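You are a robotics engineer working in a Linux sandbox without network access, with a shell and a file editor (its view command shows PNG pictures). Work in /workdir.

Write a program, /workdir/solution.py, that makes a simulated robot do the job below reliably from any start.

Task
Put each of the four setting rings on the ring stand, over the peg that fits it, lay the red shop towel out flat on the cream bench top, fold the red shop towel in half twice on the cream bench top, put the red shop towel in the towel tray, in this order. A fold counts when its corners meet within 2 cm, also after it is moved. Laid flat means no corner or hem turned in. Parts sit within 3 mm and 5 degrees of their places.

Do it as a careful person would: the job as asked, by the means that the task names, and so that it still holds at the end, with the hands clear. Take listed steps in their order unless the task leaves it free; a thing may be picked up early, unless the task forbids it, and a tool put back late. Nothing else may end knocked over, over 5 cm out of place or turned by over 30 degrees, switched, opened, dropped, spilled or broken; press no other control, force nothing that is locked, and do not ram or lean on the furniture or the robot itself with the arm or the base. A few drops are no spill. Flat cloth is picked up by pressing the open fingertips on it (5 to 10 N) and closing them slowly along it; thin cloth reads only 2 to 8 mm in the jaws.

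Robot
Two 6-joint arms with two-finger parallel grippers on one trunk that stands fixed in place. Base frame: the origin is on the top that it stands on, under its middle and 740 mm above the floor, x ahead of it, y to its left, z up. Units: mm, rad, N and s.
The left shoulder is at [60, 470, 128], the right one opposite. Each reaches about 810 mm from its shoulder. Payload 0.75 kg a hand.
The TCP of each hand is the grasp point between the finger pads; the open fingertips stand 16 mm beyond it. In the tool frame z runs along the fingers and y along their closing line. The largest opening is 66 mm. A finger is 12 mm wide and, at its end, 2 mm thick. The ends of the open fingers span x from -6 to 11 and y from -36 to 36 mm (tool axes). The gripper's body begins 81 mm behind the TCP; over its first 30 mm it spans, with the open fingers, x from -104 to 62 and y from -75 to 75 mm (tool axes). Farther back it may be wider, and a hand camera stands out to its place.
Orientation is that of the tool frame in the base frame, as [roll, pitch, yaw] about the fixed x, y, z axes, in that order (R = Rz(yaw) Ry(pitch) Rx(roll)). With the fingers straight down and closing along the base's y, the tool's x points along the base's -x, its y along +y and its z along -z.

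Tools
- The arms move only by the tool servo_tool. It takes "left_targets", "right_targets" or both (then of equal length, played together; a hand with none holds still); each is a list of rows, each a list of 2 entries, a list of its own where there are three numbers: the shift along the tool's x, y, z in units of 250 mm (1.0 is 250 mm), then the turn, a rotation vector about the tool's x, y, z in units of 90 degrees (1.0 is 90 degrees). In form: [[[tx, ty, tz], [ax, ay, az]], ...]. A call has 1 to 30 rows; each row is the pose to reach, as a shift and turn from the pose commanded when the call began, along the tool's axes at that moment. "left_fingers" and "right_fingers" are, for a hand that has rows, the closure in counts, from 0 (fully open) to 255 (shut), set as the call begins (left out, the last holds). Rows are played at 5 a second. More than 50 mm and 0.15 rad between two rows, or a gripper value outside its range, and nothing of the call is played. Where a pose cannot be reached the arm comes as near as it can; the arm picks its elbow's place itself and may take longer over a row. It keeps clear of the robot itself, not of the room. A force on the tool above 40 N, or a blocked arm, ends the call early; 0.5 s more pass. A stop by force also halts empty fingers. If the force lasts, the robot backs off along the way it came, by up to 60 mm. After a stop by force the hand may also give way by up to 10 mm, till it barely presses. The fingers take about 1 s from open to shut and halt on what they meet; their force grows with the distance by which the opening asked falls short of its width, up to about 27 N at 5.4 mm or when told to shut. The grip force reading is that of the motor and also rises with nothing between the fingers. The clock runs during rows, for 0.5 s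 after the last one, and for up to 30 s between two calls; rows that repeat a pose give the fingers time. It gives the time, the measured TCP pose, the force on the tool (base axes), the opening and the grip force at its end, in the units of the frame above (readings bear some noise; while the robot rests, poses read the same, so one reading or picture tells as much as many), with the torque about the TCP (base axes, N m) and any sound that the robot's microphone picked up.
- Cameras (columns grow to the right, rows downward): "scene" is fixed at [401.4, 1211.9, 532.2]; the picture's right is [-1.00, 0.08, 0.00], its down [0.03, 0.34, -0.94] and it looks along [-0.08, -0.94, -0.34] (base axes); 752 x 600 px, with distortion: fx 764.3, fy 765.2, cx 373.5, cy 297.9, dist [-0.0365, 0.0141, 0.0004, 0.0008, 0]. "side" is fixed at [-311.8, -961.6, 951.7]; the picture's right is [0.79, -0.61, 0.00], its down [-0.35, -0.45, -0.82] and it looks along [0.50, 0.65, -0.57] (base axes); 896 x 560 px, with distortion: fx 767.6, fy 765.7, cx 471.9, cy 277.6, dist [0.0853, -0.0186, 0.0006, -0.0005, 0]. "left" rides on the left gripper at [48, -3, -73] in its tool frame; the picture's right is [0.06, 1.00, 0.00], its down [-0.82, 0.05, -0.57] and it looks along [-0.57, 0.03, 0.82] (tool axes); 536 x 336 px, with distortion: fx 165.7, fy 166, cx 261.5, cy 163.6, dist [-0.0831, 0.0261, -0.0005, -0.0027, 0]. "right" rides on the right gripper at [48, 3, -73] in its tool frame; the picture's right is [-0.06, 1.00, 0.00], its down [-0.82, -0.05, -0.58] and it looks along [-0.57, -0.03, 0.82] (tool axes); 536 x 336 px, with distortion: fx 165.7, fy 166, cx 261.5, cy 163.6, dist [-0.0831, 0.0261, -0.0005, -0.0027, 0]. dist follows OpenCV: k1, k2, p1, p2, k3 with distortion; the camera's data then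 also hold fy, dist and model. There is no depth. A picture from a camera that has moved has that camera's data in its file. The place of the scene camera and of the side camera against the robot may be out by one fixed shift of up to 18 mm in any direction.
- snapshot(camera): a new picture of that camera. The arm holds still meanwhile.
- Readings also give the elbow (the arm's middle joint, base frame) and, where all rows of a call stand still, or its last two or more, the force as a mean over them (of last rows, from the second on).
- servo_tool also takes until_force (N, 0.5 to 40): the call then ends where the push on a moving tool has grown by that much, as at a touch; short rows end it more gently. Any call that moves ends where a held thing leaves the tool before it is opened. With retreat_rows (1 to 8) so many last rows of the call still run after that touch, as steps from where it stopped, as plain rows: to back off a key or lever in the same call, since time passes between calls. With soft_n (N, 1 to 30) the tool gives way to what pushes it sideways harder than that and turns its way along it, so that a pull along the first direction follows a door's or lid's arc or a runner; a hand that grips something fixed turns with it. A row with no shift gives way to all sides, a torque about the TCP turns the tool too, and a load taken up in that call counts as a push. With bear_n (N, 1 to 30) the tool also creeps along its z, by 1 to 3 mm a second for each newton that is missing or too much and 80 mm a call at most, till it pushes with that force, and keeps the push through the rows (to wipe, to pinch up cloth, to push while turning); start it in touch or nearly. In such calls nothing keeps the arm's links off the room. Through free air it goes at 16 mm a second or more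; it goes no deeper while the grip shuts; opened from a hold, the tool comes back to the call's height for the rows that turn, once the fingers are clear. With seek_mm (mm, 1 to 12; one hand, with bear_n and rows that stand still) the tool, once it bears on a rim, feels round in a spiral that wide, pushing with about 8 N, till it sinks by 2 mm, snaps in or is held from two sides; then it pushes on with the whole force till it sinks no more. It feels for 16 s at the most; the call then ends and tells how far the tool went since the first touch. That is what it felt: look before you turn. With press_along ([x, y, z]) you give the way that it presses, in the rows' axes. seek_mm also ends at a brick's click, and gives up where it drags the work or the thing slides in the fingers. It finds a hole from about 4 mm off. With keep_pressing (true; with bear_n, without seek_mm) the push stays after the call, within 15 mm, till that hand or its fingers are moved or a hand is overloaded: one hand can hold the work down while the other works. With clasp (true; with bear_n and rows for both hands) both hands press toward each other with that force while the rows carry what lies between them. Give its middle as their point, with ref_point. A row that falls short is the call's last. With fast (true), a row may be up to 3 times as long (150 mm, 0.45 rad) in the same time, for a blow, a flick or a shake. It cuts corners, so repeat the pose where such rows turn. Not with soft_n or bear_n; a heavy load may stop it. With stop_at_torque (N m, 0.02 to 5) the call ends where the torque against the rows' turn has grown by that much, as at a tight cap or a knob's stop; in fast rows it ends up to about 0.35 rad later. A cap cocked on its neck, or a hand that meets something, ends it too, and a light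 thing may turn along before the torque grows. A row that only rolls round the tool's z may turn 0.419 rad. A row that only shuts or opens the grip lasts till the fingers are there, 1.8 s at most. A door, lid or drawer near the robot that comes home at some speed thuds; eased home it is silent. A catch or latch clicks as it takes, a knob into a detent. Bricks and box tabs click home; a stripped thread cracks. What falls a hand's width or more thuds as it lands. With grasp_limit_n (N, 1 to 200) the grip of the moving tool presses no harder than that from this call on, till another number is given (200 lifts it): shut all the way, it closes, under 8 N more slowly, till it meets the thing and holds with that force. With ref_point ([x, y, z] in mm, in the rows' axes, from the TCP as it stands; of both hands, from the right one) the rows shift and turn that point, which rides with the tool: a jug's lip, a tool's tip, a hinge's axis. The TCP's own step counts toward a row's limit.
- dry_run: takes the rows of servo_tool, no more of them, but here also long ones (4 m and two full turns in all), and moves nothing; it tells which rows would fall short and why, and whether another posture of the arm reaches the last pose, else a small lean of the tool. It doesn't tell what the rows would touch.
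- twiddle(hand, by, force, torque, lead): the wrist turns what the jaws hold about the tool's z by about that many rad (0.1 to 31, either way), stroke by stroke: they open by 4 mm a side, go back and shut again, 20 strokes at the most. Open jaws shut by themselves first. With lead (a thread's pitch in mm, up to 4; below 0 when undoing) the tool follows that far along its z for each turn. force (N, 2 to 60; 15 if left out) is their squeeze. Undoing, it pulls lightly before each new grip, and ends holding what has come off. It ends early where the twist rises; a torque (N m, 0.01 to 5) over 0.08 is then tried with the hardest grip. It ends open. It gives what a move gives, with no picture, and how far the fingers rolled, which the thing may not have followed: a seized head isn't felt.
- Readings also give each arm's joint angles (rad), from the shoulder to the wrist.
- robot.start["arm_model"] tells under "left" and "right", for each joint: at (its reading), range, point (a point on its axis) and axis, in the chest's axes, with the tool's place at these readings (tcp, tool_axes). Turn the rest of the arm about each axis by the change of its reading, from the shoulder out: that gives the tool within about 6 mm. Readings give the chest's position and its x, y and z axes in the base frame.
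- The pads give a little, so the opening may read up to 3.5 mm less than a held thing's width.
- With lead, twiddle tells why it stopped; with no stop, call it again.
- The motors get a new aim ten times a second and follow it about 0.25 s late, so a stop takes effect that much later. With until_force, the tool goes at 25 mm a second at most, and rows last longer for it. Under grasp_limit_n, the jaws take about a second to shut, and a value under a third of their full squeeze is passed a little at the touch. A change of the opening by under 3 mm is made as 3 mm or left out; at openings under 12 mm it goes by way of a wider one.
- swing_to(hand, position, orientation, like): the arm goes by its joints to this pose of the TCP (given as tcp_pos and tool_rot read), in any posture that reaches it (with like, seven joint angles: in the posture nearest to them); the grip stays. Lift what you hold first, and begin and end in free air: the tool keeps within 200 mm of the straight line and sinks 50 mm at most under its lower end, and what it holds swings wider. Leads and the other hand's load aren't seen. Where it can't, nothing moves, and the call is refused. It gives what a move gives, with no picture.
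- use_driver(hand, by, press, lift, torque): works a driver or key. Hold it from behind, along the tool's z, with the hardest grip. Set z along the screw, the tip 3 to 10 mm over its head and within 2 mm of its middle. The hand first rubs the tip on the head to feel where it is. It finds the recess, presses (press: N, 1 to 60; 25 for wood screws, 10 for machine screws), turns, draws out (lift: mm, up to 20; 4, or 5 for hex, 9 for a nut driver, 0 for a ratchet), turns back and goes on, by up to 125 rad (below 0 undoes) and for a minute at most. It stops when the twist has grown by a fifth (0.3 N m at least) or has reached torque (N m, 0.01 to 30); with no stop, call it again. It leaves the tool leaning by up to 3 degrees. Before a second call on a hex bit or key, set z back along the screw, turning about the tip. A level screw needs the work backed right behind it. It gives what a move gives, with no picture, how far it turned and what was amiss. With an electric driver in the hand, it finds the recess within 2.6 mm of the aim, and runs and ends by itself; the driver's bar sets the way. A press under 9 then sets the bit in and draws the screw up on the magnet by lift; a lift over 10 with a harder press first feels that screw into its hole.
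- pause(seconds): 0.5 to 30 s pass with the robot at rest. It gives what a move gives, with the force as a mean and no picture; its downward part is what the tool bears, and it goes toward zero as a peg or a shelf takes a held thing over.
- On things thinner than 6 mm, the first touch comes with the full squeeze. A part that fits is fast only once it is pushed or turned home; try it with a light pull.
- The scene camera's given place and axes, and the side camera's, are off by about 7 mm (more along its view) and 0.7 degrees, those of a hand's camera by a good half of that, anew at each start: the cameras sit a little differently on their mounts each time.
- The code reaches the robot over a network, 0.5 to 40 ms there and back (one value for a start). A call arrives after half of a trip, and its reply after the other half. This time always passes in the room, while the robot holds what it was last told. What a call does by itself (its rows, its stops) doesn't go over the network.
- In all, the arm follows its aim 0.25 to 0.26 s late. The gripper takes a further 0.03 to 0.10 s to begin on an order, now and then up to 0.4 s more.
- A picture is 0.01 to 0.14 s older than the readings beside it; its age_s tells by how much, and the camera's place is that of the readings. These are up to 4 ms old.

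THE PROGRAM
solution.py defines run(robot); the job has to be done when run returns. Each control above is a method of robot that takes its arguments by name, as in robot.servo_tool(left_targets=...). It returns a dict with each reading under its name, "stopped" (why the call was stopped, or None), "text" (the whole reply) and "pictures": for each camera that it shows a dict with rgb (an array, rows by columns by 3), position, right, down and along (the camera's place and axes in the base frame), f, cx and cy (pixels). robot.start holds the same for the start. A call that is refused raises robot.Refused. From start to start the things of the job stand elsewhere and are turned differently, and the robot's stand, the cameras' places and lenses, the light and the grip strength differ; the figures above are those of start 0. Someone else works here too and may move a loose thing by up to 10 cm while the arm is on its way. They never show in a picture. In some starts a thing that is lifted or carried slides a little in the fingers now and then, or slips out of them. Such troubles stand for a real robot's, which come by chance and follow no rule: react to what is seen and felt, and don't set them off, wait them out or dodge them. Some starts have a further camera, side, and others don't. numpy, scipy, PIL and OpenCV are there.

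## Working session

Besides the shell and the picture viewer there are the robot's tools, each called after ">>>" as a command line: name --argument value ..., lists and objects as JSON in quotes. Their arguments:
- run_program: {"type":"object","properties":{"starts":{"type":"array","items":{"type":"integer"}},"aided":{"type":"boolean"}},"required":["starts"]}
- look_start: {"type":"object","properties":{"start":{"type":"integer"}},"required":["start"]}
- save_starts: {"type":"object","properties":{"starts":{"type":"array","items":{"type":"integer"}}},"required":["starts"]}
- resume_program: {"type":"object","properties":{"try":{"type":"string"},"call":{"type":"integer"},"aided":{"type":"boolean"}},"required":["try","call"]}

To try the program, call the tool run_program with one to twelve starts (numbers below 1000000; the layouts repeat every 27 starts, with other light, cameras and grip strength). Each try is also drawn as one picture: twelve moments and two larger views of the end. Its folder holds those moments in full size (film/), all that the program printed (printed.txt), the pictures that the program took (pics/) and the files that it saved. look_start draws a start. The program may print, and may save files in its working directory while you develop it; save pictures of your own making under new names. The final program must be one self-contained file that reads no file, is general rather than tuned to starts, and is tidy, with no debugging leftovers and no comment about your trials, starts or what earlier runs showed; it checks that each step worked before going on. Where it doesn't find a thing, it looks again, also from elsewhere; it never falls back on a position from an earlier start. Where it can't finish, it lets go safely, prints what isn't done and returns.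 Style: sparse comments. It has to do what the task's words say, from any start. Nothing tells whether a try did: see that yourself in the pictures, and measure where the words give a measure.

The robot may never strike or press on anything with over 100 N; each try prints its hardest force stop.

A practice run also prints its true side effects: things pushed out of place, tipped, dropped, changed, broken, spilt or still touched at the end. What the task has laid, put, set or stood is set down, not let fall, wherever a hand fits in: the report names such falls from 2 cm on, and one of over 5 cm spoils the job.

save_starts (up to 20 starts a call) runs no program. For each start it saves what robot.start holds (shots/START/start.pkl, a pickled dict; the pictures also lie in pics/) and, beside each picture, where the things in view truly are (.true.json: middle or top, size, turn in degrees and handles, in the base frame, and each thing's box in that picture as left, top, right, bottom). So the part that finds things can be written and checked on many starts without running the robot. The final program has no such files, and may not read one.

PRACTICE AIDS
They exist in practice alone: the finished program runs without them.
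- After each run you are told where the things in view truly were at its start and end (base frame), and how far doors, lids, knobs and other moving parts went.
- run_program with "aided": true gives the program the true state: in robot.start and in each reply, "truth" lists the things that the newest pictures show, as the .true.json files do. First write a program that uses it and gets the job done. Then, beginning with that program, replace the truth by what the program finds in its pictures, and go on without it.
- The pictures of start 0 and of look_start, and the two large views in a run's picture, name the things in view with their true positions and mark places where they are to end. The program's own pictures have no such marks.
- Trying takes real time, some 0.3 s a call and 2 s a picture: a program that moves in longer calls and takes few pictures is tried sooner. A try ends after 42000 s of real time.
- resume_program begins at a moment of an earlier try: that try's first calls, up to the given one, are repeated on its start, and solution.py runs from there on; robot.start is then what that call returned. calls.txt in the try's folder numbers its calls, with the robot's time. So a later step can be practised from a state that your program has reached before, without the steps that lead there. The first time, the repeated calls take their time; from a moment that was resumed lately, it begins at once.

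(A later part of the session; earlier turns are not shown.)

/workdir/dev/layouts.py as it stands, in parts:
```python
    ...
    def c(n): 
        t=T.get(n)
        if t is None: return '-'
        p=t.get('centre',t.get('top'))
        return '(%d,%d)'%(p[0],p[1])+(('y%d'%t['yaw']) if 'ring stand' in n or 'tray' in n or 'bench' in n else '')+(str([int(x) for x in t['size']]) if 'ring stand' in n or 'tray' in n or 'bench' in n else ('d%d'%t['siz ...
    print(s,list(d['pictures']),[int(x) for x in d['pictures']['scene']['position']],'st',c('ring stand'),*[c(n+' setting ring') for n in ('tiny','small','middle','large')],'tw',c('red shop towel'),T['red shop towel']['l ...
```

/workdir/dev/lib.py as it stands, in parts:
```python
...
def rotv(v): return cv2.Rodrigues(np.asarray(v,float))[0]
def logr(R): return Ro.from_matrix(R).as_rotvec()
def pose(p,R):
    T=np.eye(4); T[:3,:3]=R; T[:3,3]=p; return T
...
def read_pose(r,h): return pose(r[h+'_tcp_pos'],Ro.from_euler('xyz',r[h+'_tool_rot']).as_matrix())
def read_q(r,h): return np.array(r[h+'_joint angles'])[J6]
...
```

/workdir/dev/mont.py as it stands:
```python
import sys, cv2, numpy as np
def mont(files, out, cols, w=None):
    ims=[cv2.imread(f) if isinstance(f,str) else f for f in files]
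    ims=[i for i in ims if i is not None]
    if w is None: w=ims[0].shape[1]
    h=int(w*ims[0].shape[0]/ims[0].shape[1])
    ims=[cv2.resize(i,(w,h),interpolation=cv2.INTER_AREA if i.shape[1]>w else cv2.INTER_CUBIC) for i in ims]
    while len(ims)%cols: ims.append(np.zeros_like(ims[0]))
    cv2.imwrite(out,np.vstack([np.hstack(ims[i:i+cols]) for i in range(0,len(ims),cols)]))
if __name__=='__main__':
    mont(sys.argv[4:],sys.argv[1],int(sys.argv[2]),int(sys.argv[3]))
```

View /tmp/m2.png

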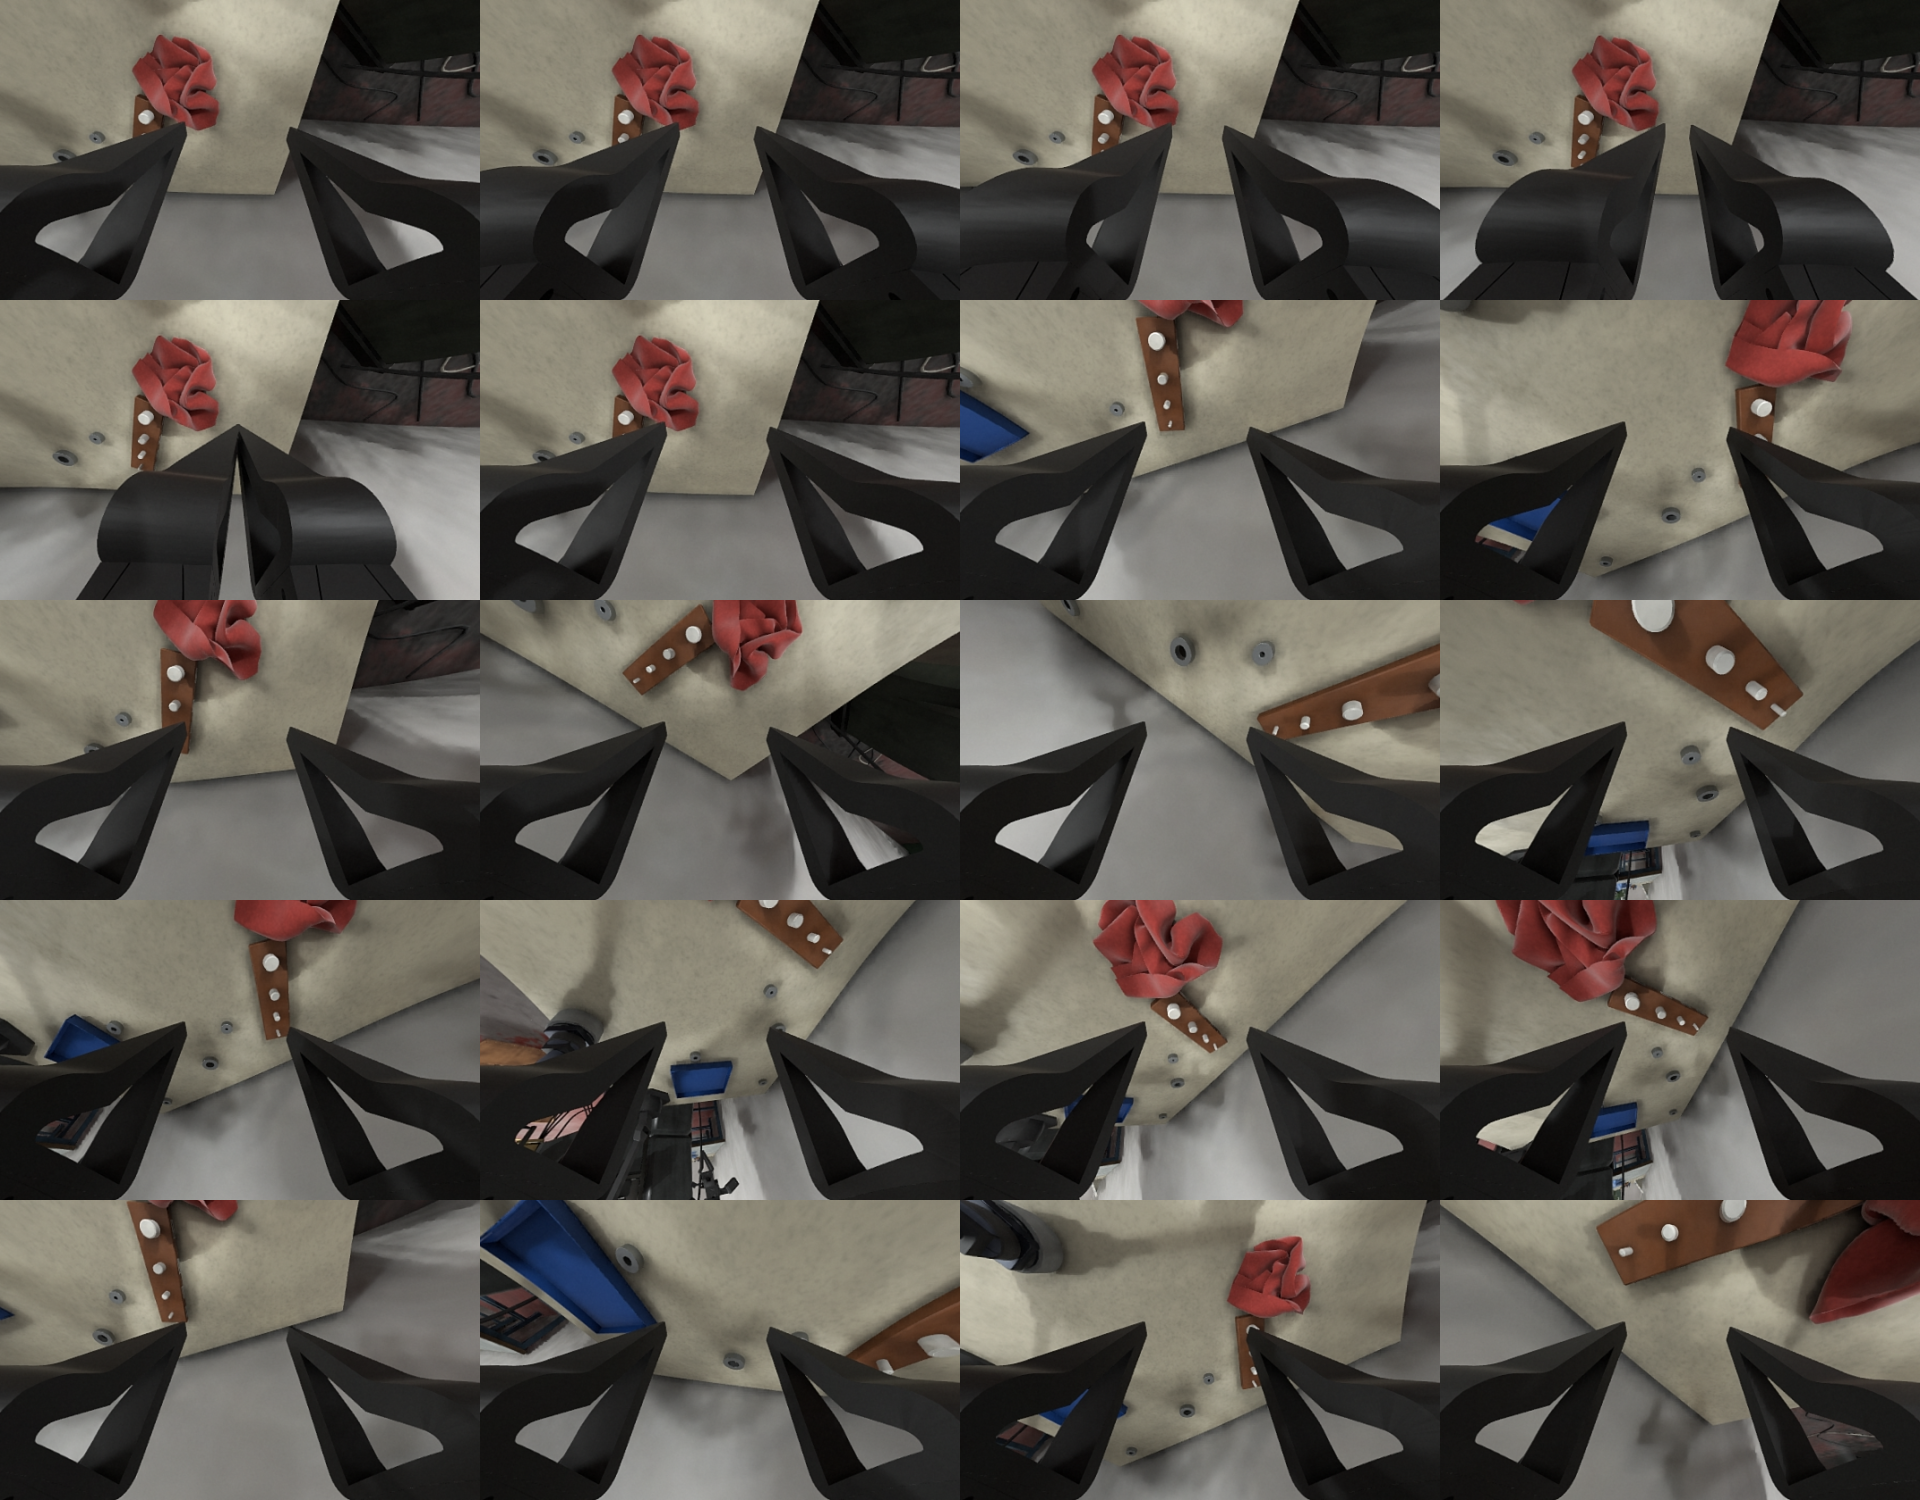

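```bash
cd /workdir/dev; cat > vis.py <<'E'
from lib import *
class Cam:
    def __init__(s,p):
        s.rgb=p['rgb']; s.K=np.array([[p['f'],0,p['cx']],[0,p.get('fy',p['f']),p['cy']],[0,0,1.]]); s.d=np.array(p.get('dist',[0]*5),float)
        U,_,V=np.linalg.svd(np.array([p['right'],p['down'],p['along']],float).T); s.T=pose(p['position'],U@V)
    def proj(s,P,T=None):
        T=s.T if T is None else T
        c=(np.asarray(P,float)-T[:3,3])@T[:3,:3]; z=np.maximum(c[...,2],1e-3)
        x=c[...,0]/z;y=c[...,1]/z; r=x*x+y*y; bad=(r>6)|(c[...,2]<1); r=np.minimum(r,6)
        k1,k2,p1,p2,k3=s.d; g=1+r*(k1+r*(k2+r*k3))
        u=(x*g+2*p1*x*y+p2*(r+2*x*x))*s.K[0,0]+s.K[0,2]; v=(y*g+p1*(r+2*y*y)+2*p2*x*y)*s.K[1,1]+s.K[1,2]
        return np.stack([np.where(bad,-1e4,u),np.where(bad,-1e4,v)],-1)
    def norm(s,uv):
        uv=np.asarray(uv,float); n=cv2.undistortPointsIter(uv.reshape(-1,1,2),s.K,s.d,None,None,(3,40,1e-9)).reshape(uv.shape)
        return np.concatenate([n,np.ones(n.shape[:-1]+(1,))],-1)
    def hit(s,uv,z=0.,T=None):
        T=s.T if T is None else T
        d=s.norm(uv)@T[:3,:3].T
        return T[:3,3]+d*((z-T[2,3])/d[...,2])[...,None]
    def ortho(s,x0,x1,y0,y1,res,z=0.,img=None,T=None):
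        X,Y=np.meshgrid(np.arange(x1,x0,-res),np.arange(y1,y0,-res),indexing='ij')
        uv=s.proj(np.stack([X,Y,np.full(X.shape,z)],-1),T).astype(np.float32)
        return cv2.remap(s.rgb if img is None else img,uv[...,0],uv[...,1],cv2.INTER_LINEAR)
def shots(run):
    L=pickle.load(open(run+'/log.pkl','rb')); last=L[0][2]; out=[]
    for n,k,r in L:
        if 'left_tcp_pos' in r: last=r
        if n=='snapshot': out.append((k['camera'],Cam(r['pictures'][k['camera']]),last,r.get('truth')))
    return L[0][2],out
E
cat > t1.py <<'E'
from vis import *
from mont import mont
ims=[]
for run in ('004_start0','004_start2','004_start7'):
    s,S=shots('../runs/'+run); S=[x for x in S if x[0]=='left']
    for i in (6,8,12):
        c=S[i][1]; g=np.log(c.rgb.astype(np.float32).mean(2)+5)
        b=cv2.GaussianBlur(g,(0,0),0.9)-cv2.GaussianBlur(g,(0,0),4)
        o=c.ortho(100,750,-200,600,1.25,img=b)
        ims.append(np.clip(128+o*4000,0,255).astype(np.uint8))
mont(ims,'/tmp/m.png',3)
E
python3 t1.py
```

```text
(no output)
```

View /tmp/m.png

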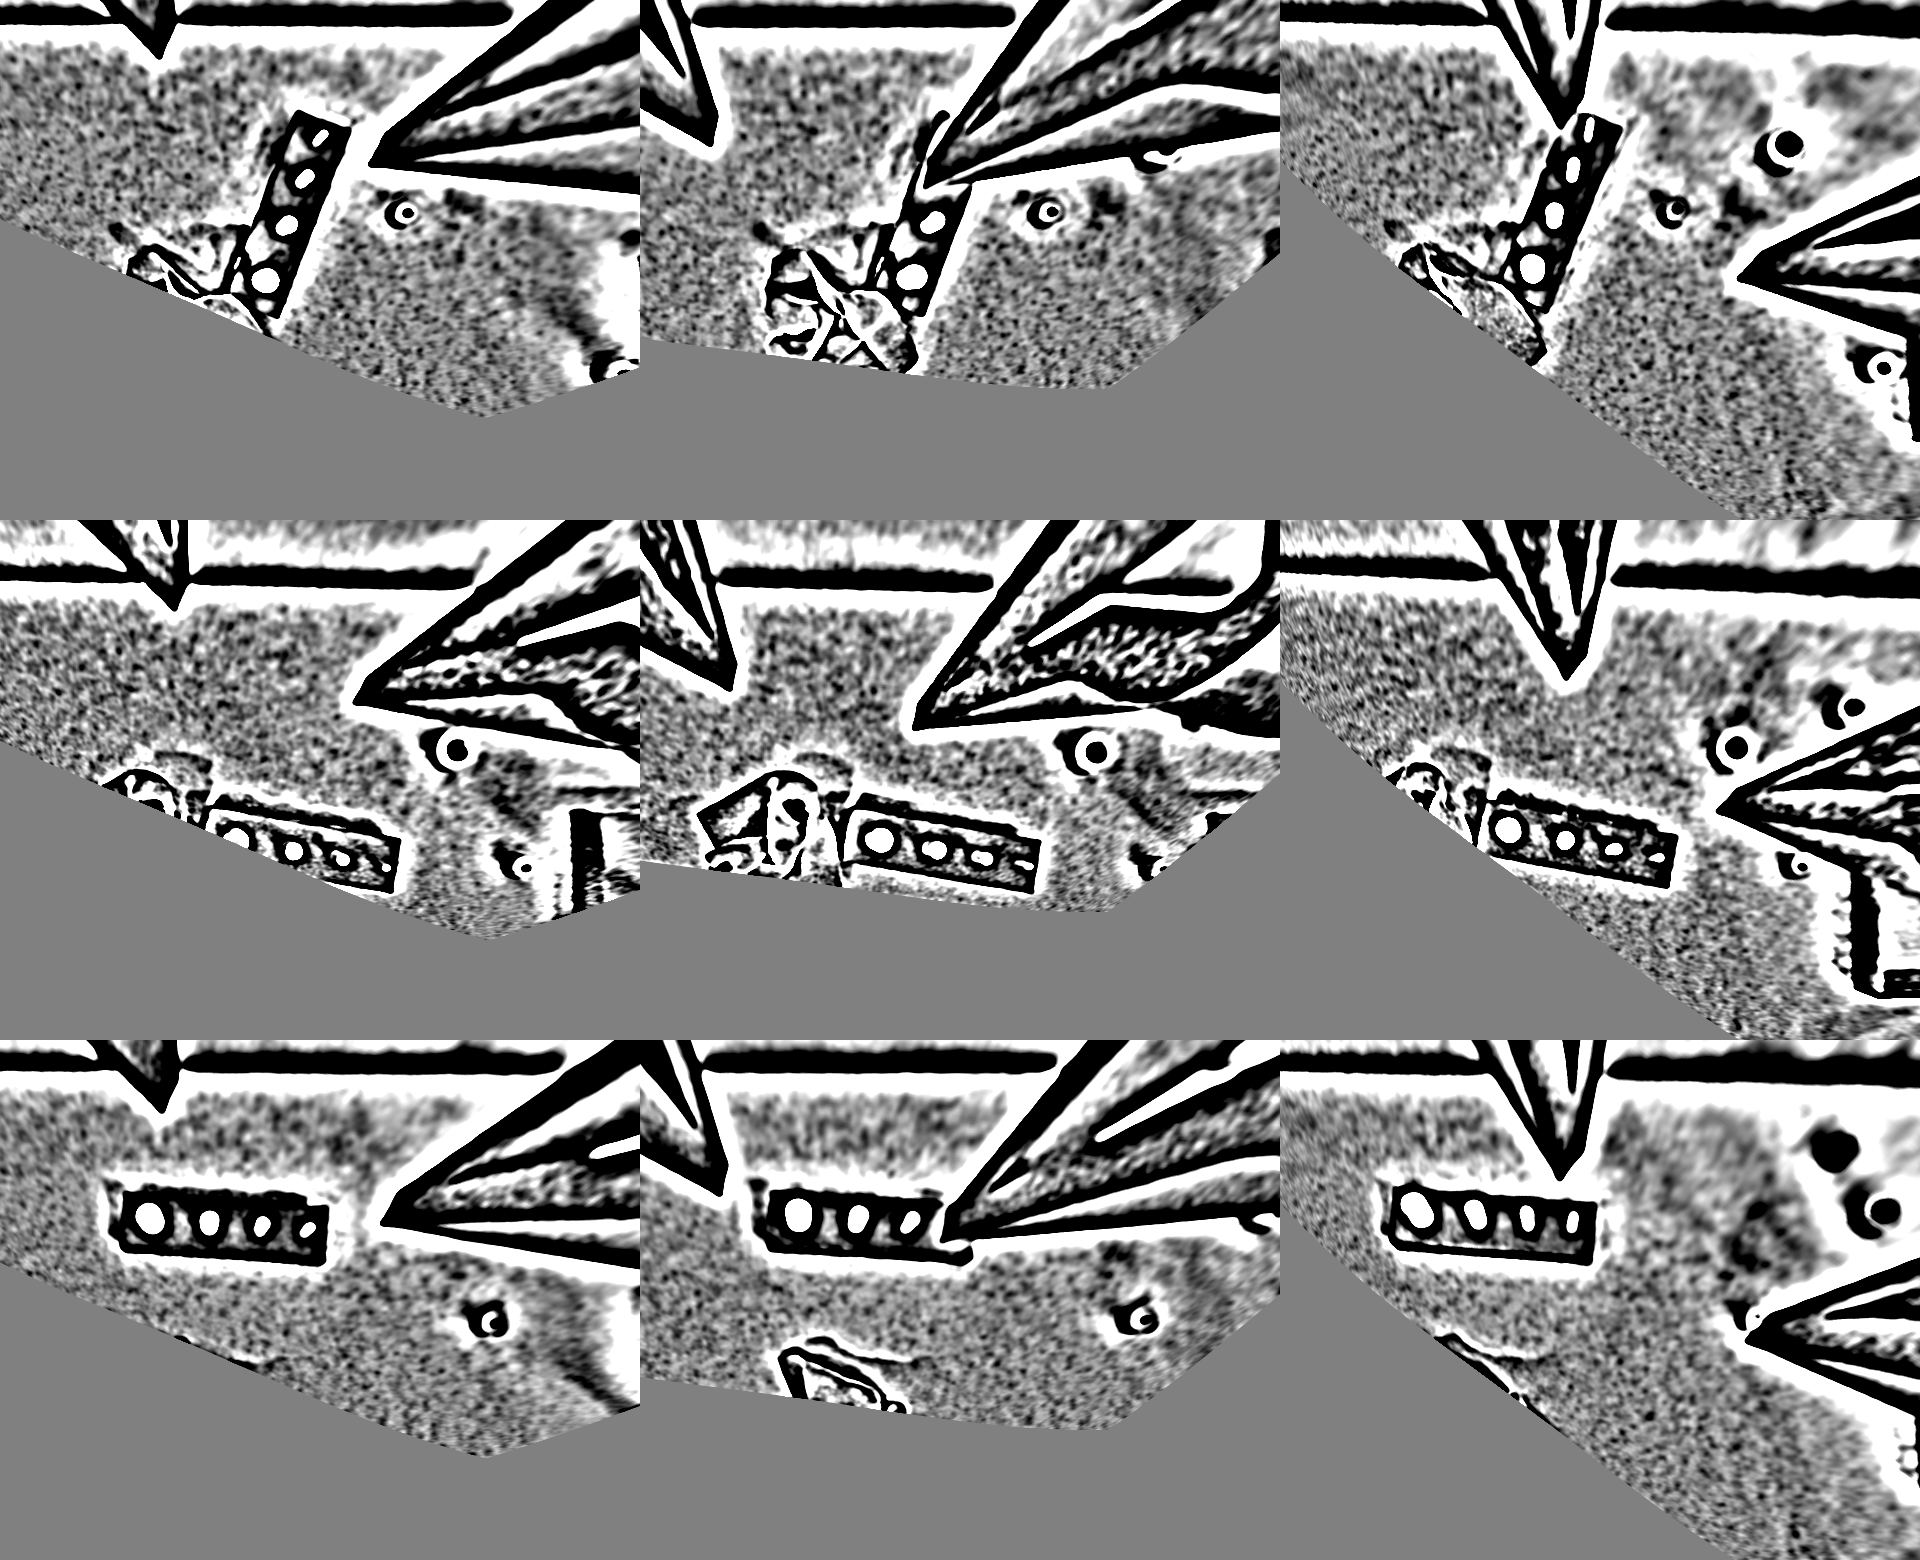

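```bash
cd /workdir/dev; cat > sfm.py <<'E'
from vis import *
from scipy import sparse
from scipy.sparse.linalg import spsolve
RES=2.0; X0,X1,Y0,Y1=-60,760,-720,720
def chroma(rgb):
    l=np.log(cv2.GaussianBlur(rgb.astype(np.float32),(0,0),1.2)+6)
    return np.stack([l[...,0]-l[...,1],l[...,2]-l[...,1]],-1),l.mean(2)
def bench_mask(c):
    ch,l=chroma(c.rgb); H,W=l.shape
    uv=np.stack(np.meshgrid(np.arange(0,W,4),np.arange(0,H,4)),-1)
    d=c.norm(uv)@c.T[:3,:3].T; P=c.hit(uv)
    ins=(d[...,2]<-0.2)&(P[...,0]>0)&(P[...,0]<650)&(np.abs(P[...,1])<540)
    s=ch[::4,::4][ins]; sl=l[::4,::4][ins]
    ok=(np.abs(s[:,0])<0.25)&(np.abs(s[:,1]+0.15)<0.35)&(sl>np.log(60))
    if ok.sum()<50: return np.zeros((H,W),bool)
    ref=np.median(s[ok],0); L=np.median(sl[ok])
    m=(np.linalg.norm(ch-ref,axis=2)<0.09)&(l>L-0.75)&(c.rgb.max(2)<252)
    g=cv2.GaussianBlur(l,(0,0),0.8); e=np.hypot(cv2.Sobel(g,5,1,0),cv2.Sobel(g,5,0,1))/8
    m&=e<0.025
    return cv2.erode(m.astype(np.uint8),np.ones((5,5),np.uint8))>0
def texture(c,T):
    if not hasattr(c,'mask'): c.mask=bench_mask(c)
    g=np.log(c.rgb.astype(np.float32).mean(2)+5)
    X,Y=np.meshgrid(np.arange(X0,X1,RES),np.arange(Y0,Y1,RES),indexing='ij')
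    P=np.stack([X,Y,0*X],-1); uv=c.proj(P,T).astype(np.float32)
    dist=np.linalg.norm(P-T[:3,3],axis=2); dep=(P-T[:3,3])@T[:3,2]
    foot=dep/c.K[0,0]*np.sqrt(dep/T[2,3]).clip(0) if 0 else np.abs(dep)/c.K[0,0]*np.sqrt(np.abs(dep)/T[2,3])
    m=(cv2.remap(c.mask.astype(np.float32),uv[...,0],uv[...,1],cv2.INTER_LINEAR)>0.99)&(foot<4.0)
    m=m.astype(np.float32)
    o=cv2.remap(cv2.GaussianBlur(g,(0,0),0.6),uv[...,0],uv[...,1],cv2.INTER_LINEAR)*m
    nb=lambda s:cv2.GaussianBlur(o,(0,0),s)/(cv2.GaussianBlur(m,(0,0),s)+1e-6)
    b=(nb(1.0)-nb(3.5))*m
    sd=np.sqrt(cv2.GaussianBlur(b*b,(0,0),7)/(cv2.GaussianBlur(m,(0,0),7)+1e-6))+1e-3
    return np.clip(b/sd,-2.5,2.5).astype(np.float32),m
def match(A,B,search,half=16,step=22):
    a,ma=A;b,mb=B; out=[]
    ca=cv2.blur(ma*mb,(2*half+1,2*half+1)); r=half+search
    for i in range(r,a.shape[0]-r,step):
        for j in np.arange(r,a.shape[1]-r,step)[ca[i,r:a.shape[1]-r:step]>0.65]:
            t=a[i-half:i+half+1,j-half:j+half+1]; w=b[i-r:i+r+1,j-r:j+r+1]
            s=cv2.matchTemplate(w,t,cv2.TM_CCORR)/t.size
            _,v,_,(x,y)=cv2.minMaxLoc(s)
            if not(0<x<2*search and 0<y<2*search) or v<0.33: continue
            s2=s.copy(); s2[max(0,y-3):y+4,max(0,x-3):x+4]=0
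            if s2.max()>0.8*v: continue
            dx=0.5*(s[y,x-1]-s[y,x+1])/(s[y,x-1]-2*v+s[y,x+1]); dy=0.5*(s[y-1,x]-s[y+1,x])/(s[y-1,x]-2*v+s[y+1,x])
            out.append((X0+i*RES,Y0+j*RES,X0+(i+y+dy-search)*RES,Y0+(j+x+dx-search)*RES,v))
    return np.array(out).reshape(-1,5)
def upd(T,x): return pose(T[:3,3]+x[:3],rotv(x[3:])@T[:3,:3])
def transfer(Ti,Tj,n):
    d=n@Ti[:3,:3].T; P=Ti[:3,3]-d*(Ti[2,3]/d[:,2])[:,None]
    c=(P-Tj[:3,3])@Tj[:3,:3]; return c[:,:2]/c[:,2:]
def bundle(cams,Ts,M,scale,its=6):
    N=len(cams); eps=np.array([.01]*3+[1e-5]*3); pw=np.array([1/15.]*3+[1/0.1]*3)
    for it in range(its):
        H=np.zeros((6*N,6*N)); g=np.zeros(6*N); allr=[]
        for i,j,ni,nj in M:
            r0=transfer(Ts[i],Ts[j],ni); r=(r0-nj[:,:2])*166; J=[]
            for k in range(6): J.append((transfer(upd(Ts[i],np.eye(6)[k]*eps),Ts[j],ni)-r0)/eps[k]*166)
            for k in range(6): J.append((transfer(Ts[i],upd(Ts[j],np.eye(6)[k]*eps),ni)-r0)/eps[k]*166)
            J=np.stack(J,-1); e=np.linalg.norm(r,axis=1); sc=max(0.6,scale*0.55**it); w=1/(1+(e/sc)**2)/sc**2; allr.append(e)
            ix=np.r_[6*i:6*i+6,6*j:6*j+6]
            H[np.ix_(ix,ix)]+=np.einsum('n,nai,naj->ij',w,J,J); g[ix]+=np.einsum('n,nai,na->i',w,J,r)
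        for i in range(N):
            d=np.r_[Ts[i][:3,3]-cams[i].T[:3,3],logr(Ts[i][:3,:3]@cams[i].T[:3,:3].T)]
            H[6*i:6*i+6,6*i:6*i+6]+=np.diag(pw**2); g[6*i:6*i+6]+=pw**2*d
        x=-np.linalg.solve(H,g); Ts=[upd(T,x[6*i:6*i+6]) for i,T in enumerate(Ts)]
    e=np.concatenate(allr); print('n',len(e),'med',np.median(e),'inl',(e<1.5).mean())
    return Ts,np.sqrt(np.diag(np.linalg.inv(H+0))).reshape(N,6),H
if __name__=='__main__':
    run=sys.argv[1]; s,S=shots('../runs/'+run)
    S=[x for x in S if x[0]=='left'][5:]+[x for x in S if x[0]=='right'][5:]
    cams=[x[1] for x in S]; Ts=[c.T for c in cams]
    for search,scale in ((24,10),(12,4),(5,1.5),(4,1)):
        t=time.time(); tex=[texture(c,T) for c,T in zip(cams,Ts)]; M=[]
        small=np.array([x[1][::8,::8].ravel() for x in tex]); ov=small@small.T
        for i in range(len(S)):
            for j in np.argsort(-ov[i])[:22]:
                if j==i or ov[i,j]<60 or any(m[0]==j and m[1]==i for m in M): continue
                m=match(tex[i],tex[j],search)
                if len(m)>=3:
                    f=lambda k,P:(lambda c:c/c[:,2:])((np.c_[P,0*P[:,0]]-Ts[k][:3,3])@Ts[k][:3,:3])
                    M.append((i,j,f(i,m[:,:2]),f(j,m[:,2:4])))
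        Ts,sd,H=bundle(cams,Ts,M,scale); print(time.time()-t,len(M))
    cnt=np.zeros(len(S),int)
    for i,j,a,b in M: cnt[i]+=len(a);cnt[j]+=len(a)
    pickle.dump((s['arm_model'],[(x[0],x[1].T,x[2]) for x in S],Ts,cnt,M,s['truth']),open('../runs/'+run+'/sfm.pkl','wb'))
    print(cnt)
    acc=0;w=0
    for c,T,k in zip(cams,Ts,cnt):
        if k<30: continue
        t,m=texture(c,T); acc=acc+t; w=w+m
    cv2.imwrite('/tmp/map_%s.png'%run,np.clip(128+60*acc/np.maximum(w,1),0,255).astype(np.uint8))
E
export OMP_NUM_THREADS=1; (python3 sfm.py 004_start0 > /tmp/a0 2>&1 & python3 sfm.py 004_start2 > /tmp/a2 2>&1; wait); cat /tmp/a0 /tmp/a2
```

```text
n 24370 med 0.1991520573727557 inl 0.9965531391054575
13.39838981628418 1054
n 27893 med 0.16791749532857403 inl 0.9984583945792851
19.476685047149658 1068
n 28479 med 0.16697700628338086 inl 0.9988061378559641
17.382816791534424 1067
n 28449 med 0.1680640560008289 inl 0.998593975183662
18.08915638923645 1067
[1141 1255 2031 1217  746  372  464 1363 1090  636  477 1188  627 1618
  348  435  849 1257  367  921 1573  429  684  603  917  482 1771 1681
  676 1595 1236  813  970  640  863  418  977  503  404  331  549  508
  458  374  623  482  366 1184  140  577  461  759  471  726  446  628
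  618  603  641  470  961  457  347  473  470  627  652  459  880 1263
  863  506 1102  786]
n 13630 med 0.377243637659076 inl 0.9873074101247249
11.74135708808899 960
n 15482 med 0.33815317852169535 inl 0.9900529647332386
17.4530246257782 996
n 14952 med 0.3415535850151159 inl 0.9893659711075441
13.415195226669312 991
n 15127 med 0.3434171794983363 inl 0.988894030541416
15.56997299194336 993
[390 793 791 522 678 304 277 926 492 716 639 747 177 702 312 438 297 468
 462 415 866 315 484  87 452 176 726 846 418 399 455 710 510 436 461 295
 521  64 202 262 262 124 236 199 339 298 234 547 207 265 304 394 286 472
 301 153 383 473 396 262 517 160 123 109 208 457 460 264 407 422 233 553
 650 325]
```

```bash
cd /workdir/dev; export OMP_NUM_THREADS=1; (python3 sfm.py 004_start7 > /tmp/a0 2>&1 & python3 sfm.py 004_start18 > /tmp/a2 2>&1; wait); grep med /tmp/a0 /tmp/a2 | tail -5
cat > fit.py <<'E'
from vis import *
from scipy.optimize import least_squares
np.set_printoptions(precision=2,suppress=True,linewidth=200)
def grav(K,q):
    T,J,P,A=K.fk(q,True)
    pts=[(0.5*(P[1]+P[2]),0.8,2),(0.5*(P[2]+P[4]),0.75,4),(T[:3,3]-T[:3,2]*110-T[:3,0]*10,0.9,6)]
    t=np.zeros(6)
    for c,m,n in pts:
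        for j in range(n): t[j]+=np.dot(np.cross(c-P[j],[0,0,-9.81*m]),A[j])/1000
    return t
def load(run):
    am,S,Ts,cnt,M,truth=pickle.load(open('../runs/'+run+'/sfm.pkl','rb'))
    K={h:Kin(am[h],np.array([0,0,128.])) for h in ('left','right')}
    D=[]
    for (h,Tc,r),T,c in zip(S,Ts,cnt):
        q,_=K[h].ik(read_pose(r,h),read_q(r,h)); D.append((h,q,inv(read_pose(r,h))@Tc,T,c,grav(K[h],q),Tc,np.array(r[h+'_contact_force'])))
    return K,D
if __name__=='__main__':
  for run in sys.argv[2:]:
    K,D=load(run); mode=int(sys.argv[1])
    mount={h:np.median([d[2] for d in D if d[0]==h],0) for h in K}
    def res(x,raw=False):
        o=[]
        for h,q,_,T,c,g,Tc,F in D:
            p=x[4:4+30] if h=='left' else x[34:]
            dq=p[:6]*1e-3
            if mode>=1: dq=dq+p[12:18]*g*1e-3
            if mode>=2: dq=dq+p[18:24]*1e-3*np.tanh(g/0.03)*[0,1,1,1,1,1]
            if mode>=3: dq=dq+p[24:30]*1e-3*(q-[0,0,1.57,0,1.57,0])
            C=K[h].fk(q+dq)@mount[h]@pose(p[6:9],rotv(p[9:12]*1e-3))
            Rz=rotv([0,0,x[2]*1e-3]); pt=Rz@T[:3,3]*(1+x[3]*1e-3)+[x[0],x[1],0]
            e=np.r_[C[:3,3]-pt,logr(C[:3,:3]@(Rz@T[:3,:3]).T)*300]
            o.append(e if raw else e*min(1,c/300))
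        if raw: return np.array(o)
        return np.r_[np.concatenate(o),x[:4]*0.002,x[4:]*np.tile([.02]*6+[.1]*3+[.1]*3+[.02]*18,2)]
    x=least_squares(res,np.zeros(64)).x; e=res(x,True)
    print(run,'gauge',x[:4],'rms',e.std(0))
    for h,p in (('left',x[4:34]),('right',x[34:])): print('  ',h,'off',p[:6],'mount',p[6:12],'\n      flex',p[12:18],'play',p[18:24],'gain',p[24:30])
E
for m in 0 1 2 3; do echo mode $m; python3 fit.py $m 004_start0 004_start7; done
```

```text
/tmp/a0:n 24476 med 0.25344351340535354 inl 0.9956692269978755
/tmp/a2:n 26430 med 0.21981648187087222 inl 0.9966326144532728
/tmp/a2:n 29127 med 0.18722818602214 inl 0.9976653963676314
/tmp/a2:n 29428 med 0.19167321015599947 inl 0.9978931629740383
/tmp/a2:n 29389 med 0.1914128796099443 inl 0.9977542617986321
mode 0
004_start0 gauge [  0.42  -3.71 -10.41  -6.99] rms [0.58 0.4  0.34 0.63 0.45 0.29]
   left off [ 20.51   2.35  -4.98  -4.13 -38.35  -3.09] mount [-2.55 -4.46  2.86 -0.94  0.1   0.38] 
      flex [ 0. -0. -0.  0.  0. -0.] play [ 0.  0.  0. -0. -0. -0.] gain [ 0. -0.  0.  0.  0.  0.]
   right off [-21.95  -0.26   5.75   8.3   34.07   0.83] mount [ 5.49  1.27 -1.98 -1.65  3.62  2.27] 
      flex [0. 0. 0. 0. 0. 0.] play [0. 0. 0. 0. 0. 0.] gain [0. 0. 0. 0. 0. 0.]
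004_start7 gauge [ 5.52 -6.99 -2.25 -3.75] rms [0.6  0.58 0.52 0.59 0.52 0.38]
   left off [ 21.97   9.76 -16.49 -22.24 -37.48   6.36] mount [ 1.77 -2.66  8.36 -3.09 -4.28 -3.41] 
      flex [-0. -0. -0.  0. -0. -0.] play [ 0.  0. -0.  0.  0.  0.] gain [ 0.  0. -0. -0. -0. -0.]
   right off [  6.57   1.12  -0.98 -58.5   18.11 -74.77] mount [ 1.6   2.85 -3.21 -2.1   7.07  1.21] 
      flex [0. 0. 0. 0. 0. 0.] play [0. 0. 0. 0. 0. 0.] gain [0. 0. 0. 0. 0. 0.]
mode 1
004_start0 gauge [  0.42  -3.71 -10.25  -6.99] rms [0.57 0.4  0.34 0.63 0.44 0.27]
   left off [ 20.41   1.3   -4.1   -4.15 -38.85  -3.02] mount [-2.55 -4.48  2.77 -0.32  0.12  0.39] 
      flex [-0.    0.14 -0.13 -8.49 -0.86 -5.78] play [ 0.  0. -0.  0. -0.  0.] gain [-0.  0. -0.  0. -0.  0.]
   right off [-21.8    0.95  -0.22   8.21  33.61   0.78] mount [ 5.47  1.24 -2.13 -0.85  3.63  2.27] 
      flex [ -0.    -0.15   1.51 -11.8   -1.85 -12.94] play [0. 0. 0. 0. 0. 0.] gain [0. 0. 0. 0. 0. 0.]
004_start7 gauge [ 5.33 -6.99 -2.36 -3.61] rms [0.56 0.59 0.54 0.6  0.47 0.37]
   left off [ 22.11   8.12 -16.33 -22.27 -38.22   6.42] mount [ 1.77 -2.62  8.09 -1.98 -4.26 -3.4 ] 
      flex [  0.     0.24   0.19 -15.42  -4.35  -2.35] play [ 0.  0. -0.  0.  0. -0.] gain [-0. -0. -0. -0. -0. -0.]
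   right off [  6.57  -1.71   4.06 -58.52  18.02 -74.68] mount [ 1.61  2.81 -3.15 -1.79  7.09  1.23] 
      flex [ 0.    0.34 -1.16 -3.81  0.53  1.89] play [0. 0. 0. 0. 0. 0.] gain [0. 0. 0. 0. 0. 0.]
mode 2
004_start0 gauge [  0.41  -3.73 -10.23  -7.01] rms [0.57 0.4  0.34 0.63 0.44 0.27]
   left off [ 20.46   0.6   -2.32  -4.14 -38.62  -2.97] mount [-2.55 -4.45  2.81 -0.63  0.12  0.39] 
      flex [-0.    0.15  0.03 -4.46 -2.4   5.51] play [ 0.    0.62 -2.31  0.01  0.43 -0.85] gain [-0.  0.  0. -0. -0. -0.]
   right off [-21.78   0.47  -0.24   8.18  33.91   0.72] mount [ 5.48  1.25 -2.09 -1.14  3.66  2.31] 
      flex [ 0.   -0.15  1.58 -8.63 -1.57  1.12] play [ 0.    0.47 -0.24  0.07 -0.14 -1.07] gain [0. 0. 0. 0. 0. 0.]
004_start7 gauge [ 5.32 -7.01 -2.33 -3.64] rms [0.56 0.59 0.54 0.6  0.47 0.37]
   left off [ 22.21   4.01  -8.6  -22.27 -37.94   6.53] mount [ 1.77 -2.58  8.14 -2.35 -4.25 -3.4 ] 
      flex [  0.     0.25   0.44 -20.14  -6.13   2.47] play [ 0.    3.99 -8.6   0.6   0.49 -0.48] gain [-0.  0. -0. -0. -0. -0.]
   right off [  6.59  -0.88   2.06 -58.56  17.81 -74.67] mount [ 1.6   2.78 -3.17 -1.49  7.09  1.23] 
      flex [-0.    0.34 -1.17  3.49  0.96  0.17] play [ 0.   -0.88  2.1  -0.72 -0.16  0.31] gain [0. 0. 0. 0. 0. 0.]
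mode 3
004_start0 gauge [ 0.69 -3.74 -9.98 -7.38] rms [0.53 0.38 0.32 0.63 0.44 0.26]
   left off [ 20.63   4.25  -5.02  -4.12 -38.39  -2.8 ] mount [-2.54 -4.49  2.93 -0.96  0.15  0.4 ] 
      flex [-0.   -1.25  1.36 -2.41  0.26  5.52] play [ 0.    4.25 -5.02  0.14  0.35 -0.48] gain [-0.4   9.04  1.34  2.45  1.98 -0.52]
   right off [-20.64  12.27  -8.34   8.02  34.35   0.92] mount [ 5.43  1.18 -1.91 -1.08  3.79  2.4 ] 
      flex [ 0.   -4.76  5.58 -8.75 -0.38  1.07] play [ 0.   12.27 -8.35  0.03 -0.48 -1.24] gain [-1.62 25.63 -0.41  4.26  0.45  0.28]
004_start7 gauge [ 5.27 -7.12 -1.72 -2.42] rms [0.42 0.55 0.42 0.59 0.48 0.36]
   left off [ 20.66   1.4   -4.5  -22.16 -37.62   6.02] mount [ 1.84 -2.49  7.91 -2.61 -4.25 -3.38] 
      flex [ -0.     1.35  -1.94 -15.75   4.63   2.91] play [-0.    1.36 -4.49  0.5   0.16 -0.06] gain [ 0.69 -0.47  8.2  -4.24  6.63 -0.41]
   right off [  6.27   1.74  -2.67 -58.52  19.07 -76.08] mount [ 1.49  2.92 -3.41 -1.66  7.24  1.27] 
      flex [-0.   -0.41  0.58  2.77  5.41 -0.03] play [ 0.    1.74 -2.67 -0.59 -0.14  0.57] gain [-1.03  8.36  5.89  6.53  4.58 -0.24]
```

```bash
cd /workdir/dev; cat > lay.py <<'E'
from vis import *
import json,glob
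from mont import mont
def things(s):
    T={}
    for s2 in (s%27,s%27+27):
      for f in glob.glob(f'/workdir/shots/{s2}/pics/*.true.json'):
        for t in json.load(open(f))['things']: T[t['name']+('_top' if 'top' in t else '')]=t
    return T
if __name__=='__main__':
  ims=[]
  for s in range(27):
    T=things(s); im=np.full((300,460,3),255,np.uint8); px=lambda x,y:(int(230-y/3.1),int(255-x/3.1))
    def rect(c,sz,yaw,col,th=-1):
        a=np.radians(yaw);R=np.array([[np.cos(a),-np.sin(a)],[np.sin(a),np.cos(a)]])
        P=np.array([px(*(c[:2]+R@(np.array(k)*sz[:2]/2))) for k in ((1,1),(1,-1),(-1,-1),(-1,1))]); cv2.fillPoly(im,[P],col) if th<0 else cv2.polylines(im,[P],True,col)
    b=T['cream bench top_top']; rect(np.array(b['top']),np.array(b['size']),b['yaw'],(200,225,230))
    for n,col in (('towel tray',(200,80,0)),('ring stand',(20,70,130))): t=T[n]; rect(np.array(t['centre']),np.array(t['size']),t['yaw'],col)
    cv2.circle(im,px(*T['red shop towel']['centre'][:2]),28,(0,0,220),1)
    for n in ('tiny','small','middle','large'): t=T[n+' setting ring']; cv2.circle(im,px(*t['centre'][:2]),int(t['size'][0]/6.2),(90,90,90),-1)
    for y in (470,-470):
        cv2.circle(im,px(60,y),int(135/3.1),(0,0,0),-1)
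        for r in (579,712): cv2.circle(im,px(60,y),int(r/3.1),(0,150,0),1)
    cv2.circle(im,px(0,0),18,(0,0,0),-1); rect(np.array([-10,230]),np.array([0,300]),0,(255,0,255),1)
    cv2.putText(im,str(s),(5,20),0,0.7,(0,0,0),2); ims.append(im)
  mont(ims,'/tmp/m.png',5,400)
E
python3 lay.py; cat > t2.py <<'E'
from vis import *
from mont import mont
ims=[]
for run in ('004_start0','004_start2'):
    s,S=shots('../runs/'+run); S=[x for x in S if x[0]=='left'][5:]+[x for x in S if x[0]=='right'][5:]
    Ts=pickle.load(open('../runs/'+run+'/sfm.pkl','rb'))[2]
    for i in (0,37):
        o=S[i][1].ortho(400,1000,0 if i==0 else -2000,2000 if i==0 else 0,2.5,z=-740,T=Ts[i])[...,::-1].copy()
        o=np.clip(o*1.8,0,255).astype(np.uint8)
        for x in range(600,1000,50): cv2.line(o,(0,int((1000-x)/2.5)),(800,int((1000-x)/2.5)),(0,255,0)); cv2.putText(o,str(x),(380,int((1000-x)/2.5)),0,0.4,(0,255,255))
        ims.append(o)
mont(ims,'/tmp/m2.png',2)
E
python3 t2.py
```

```text
(no output)
```

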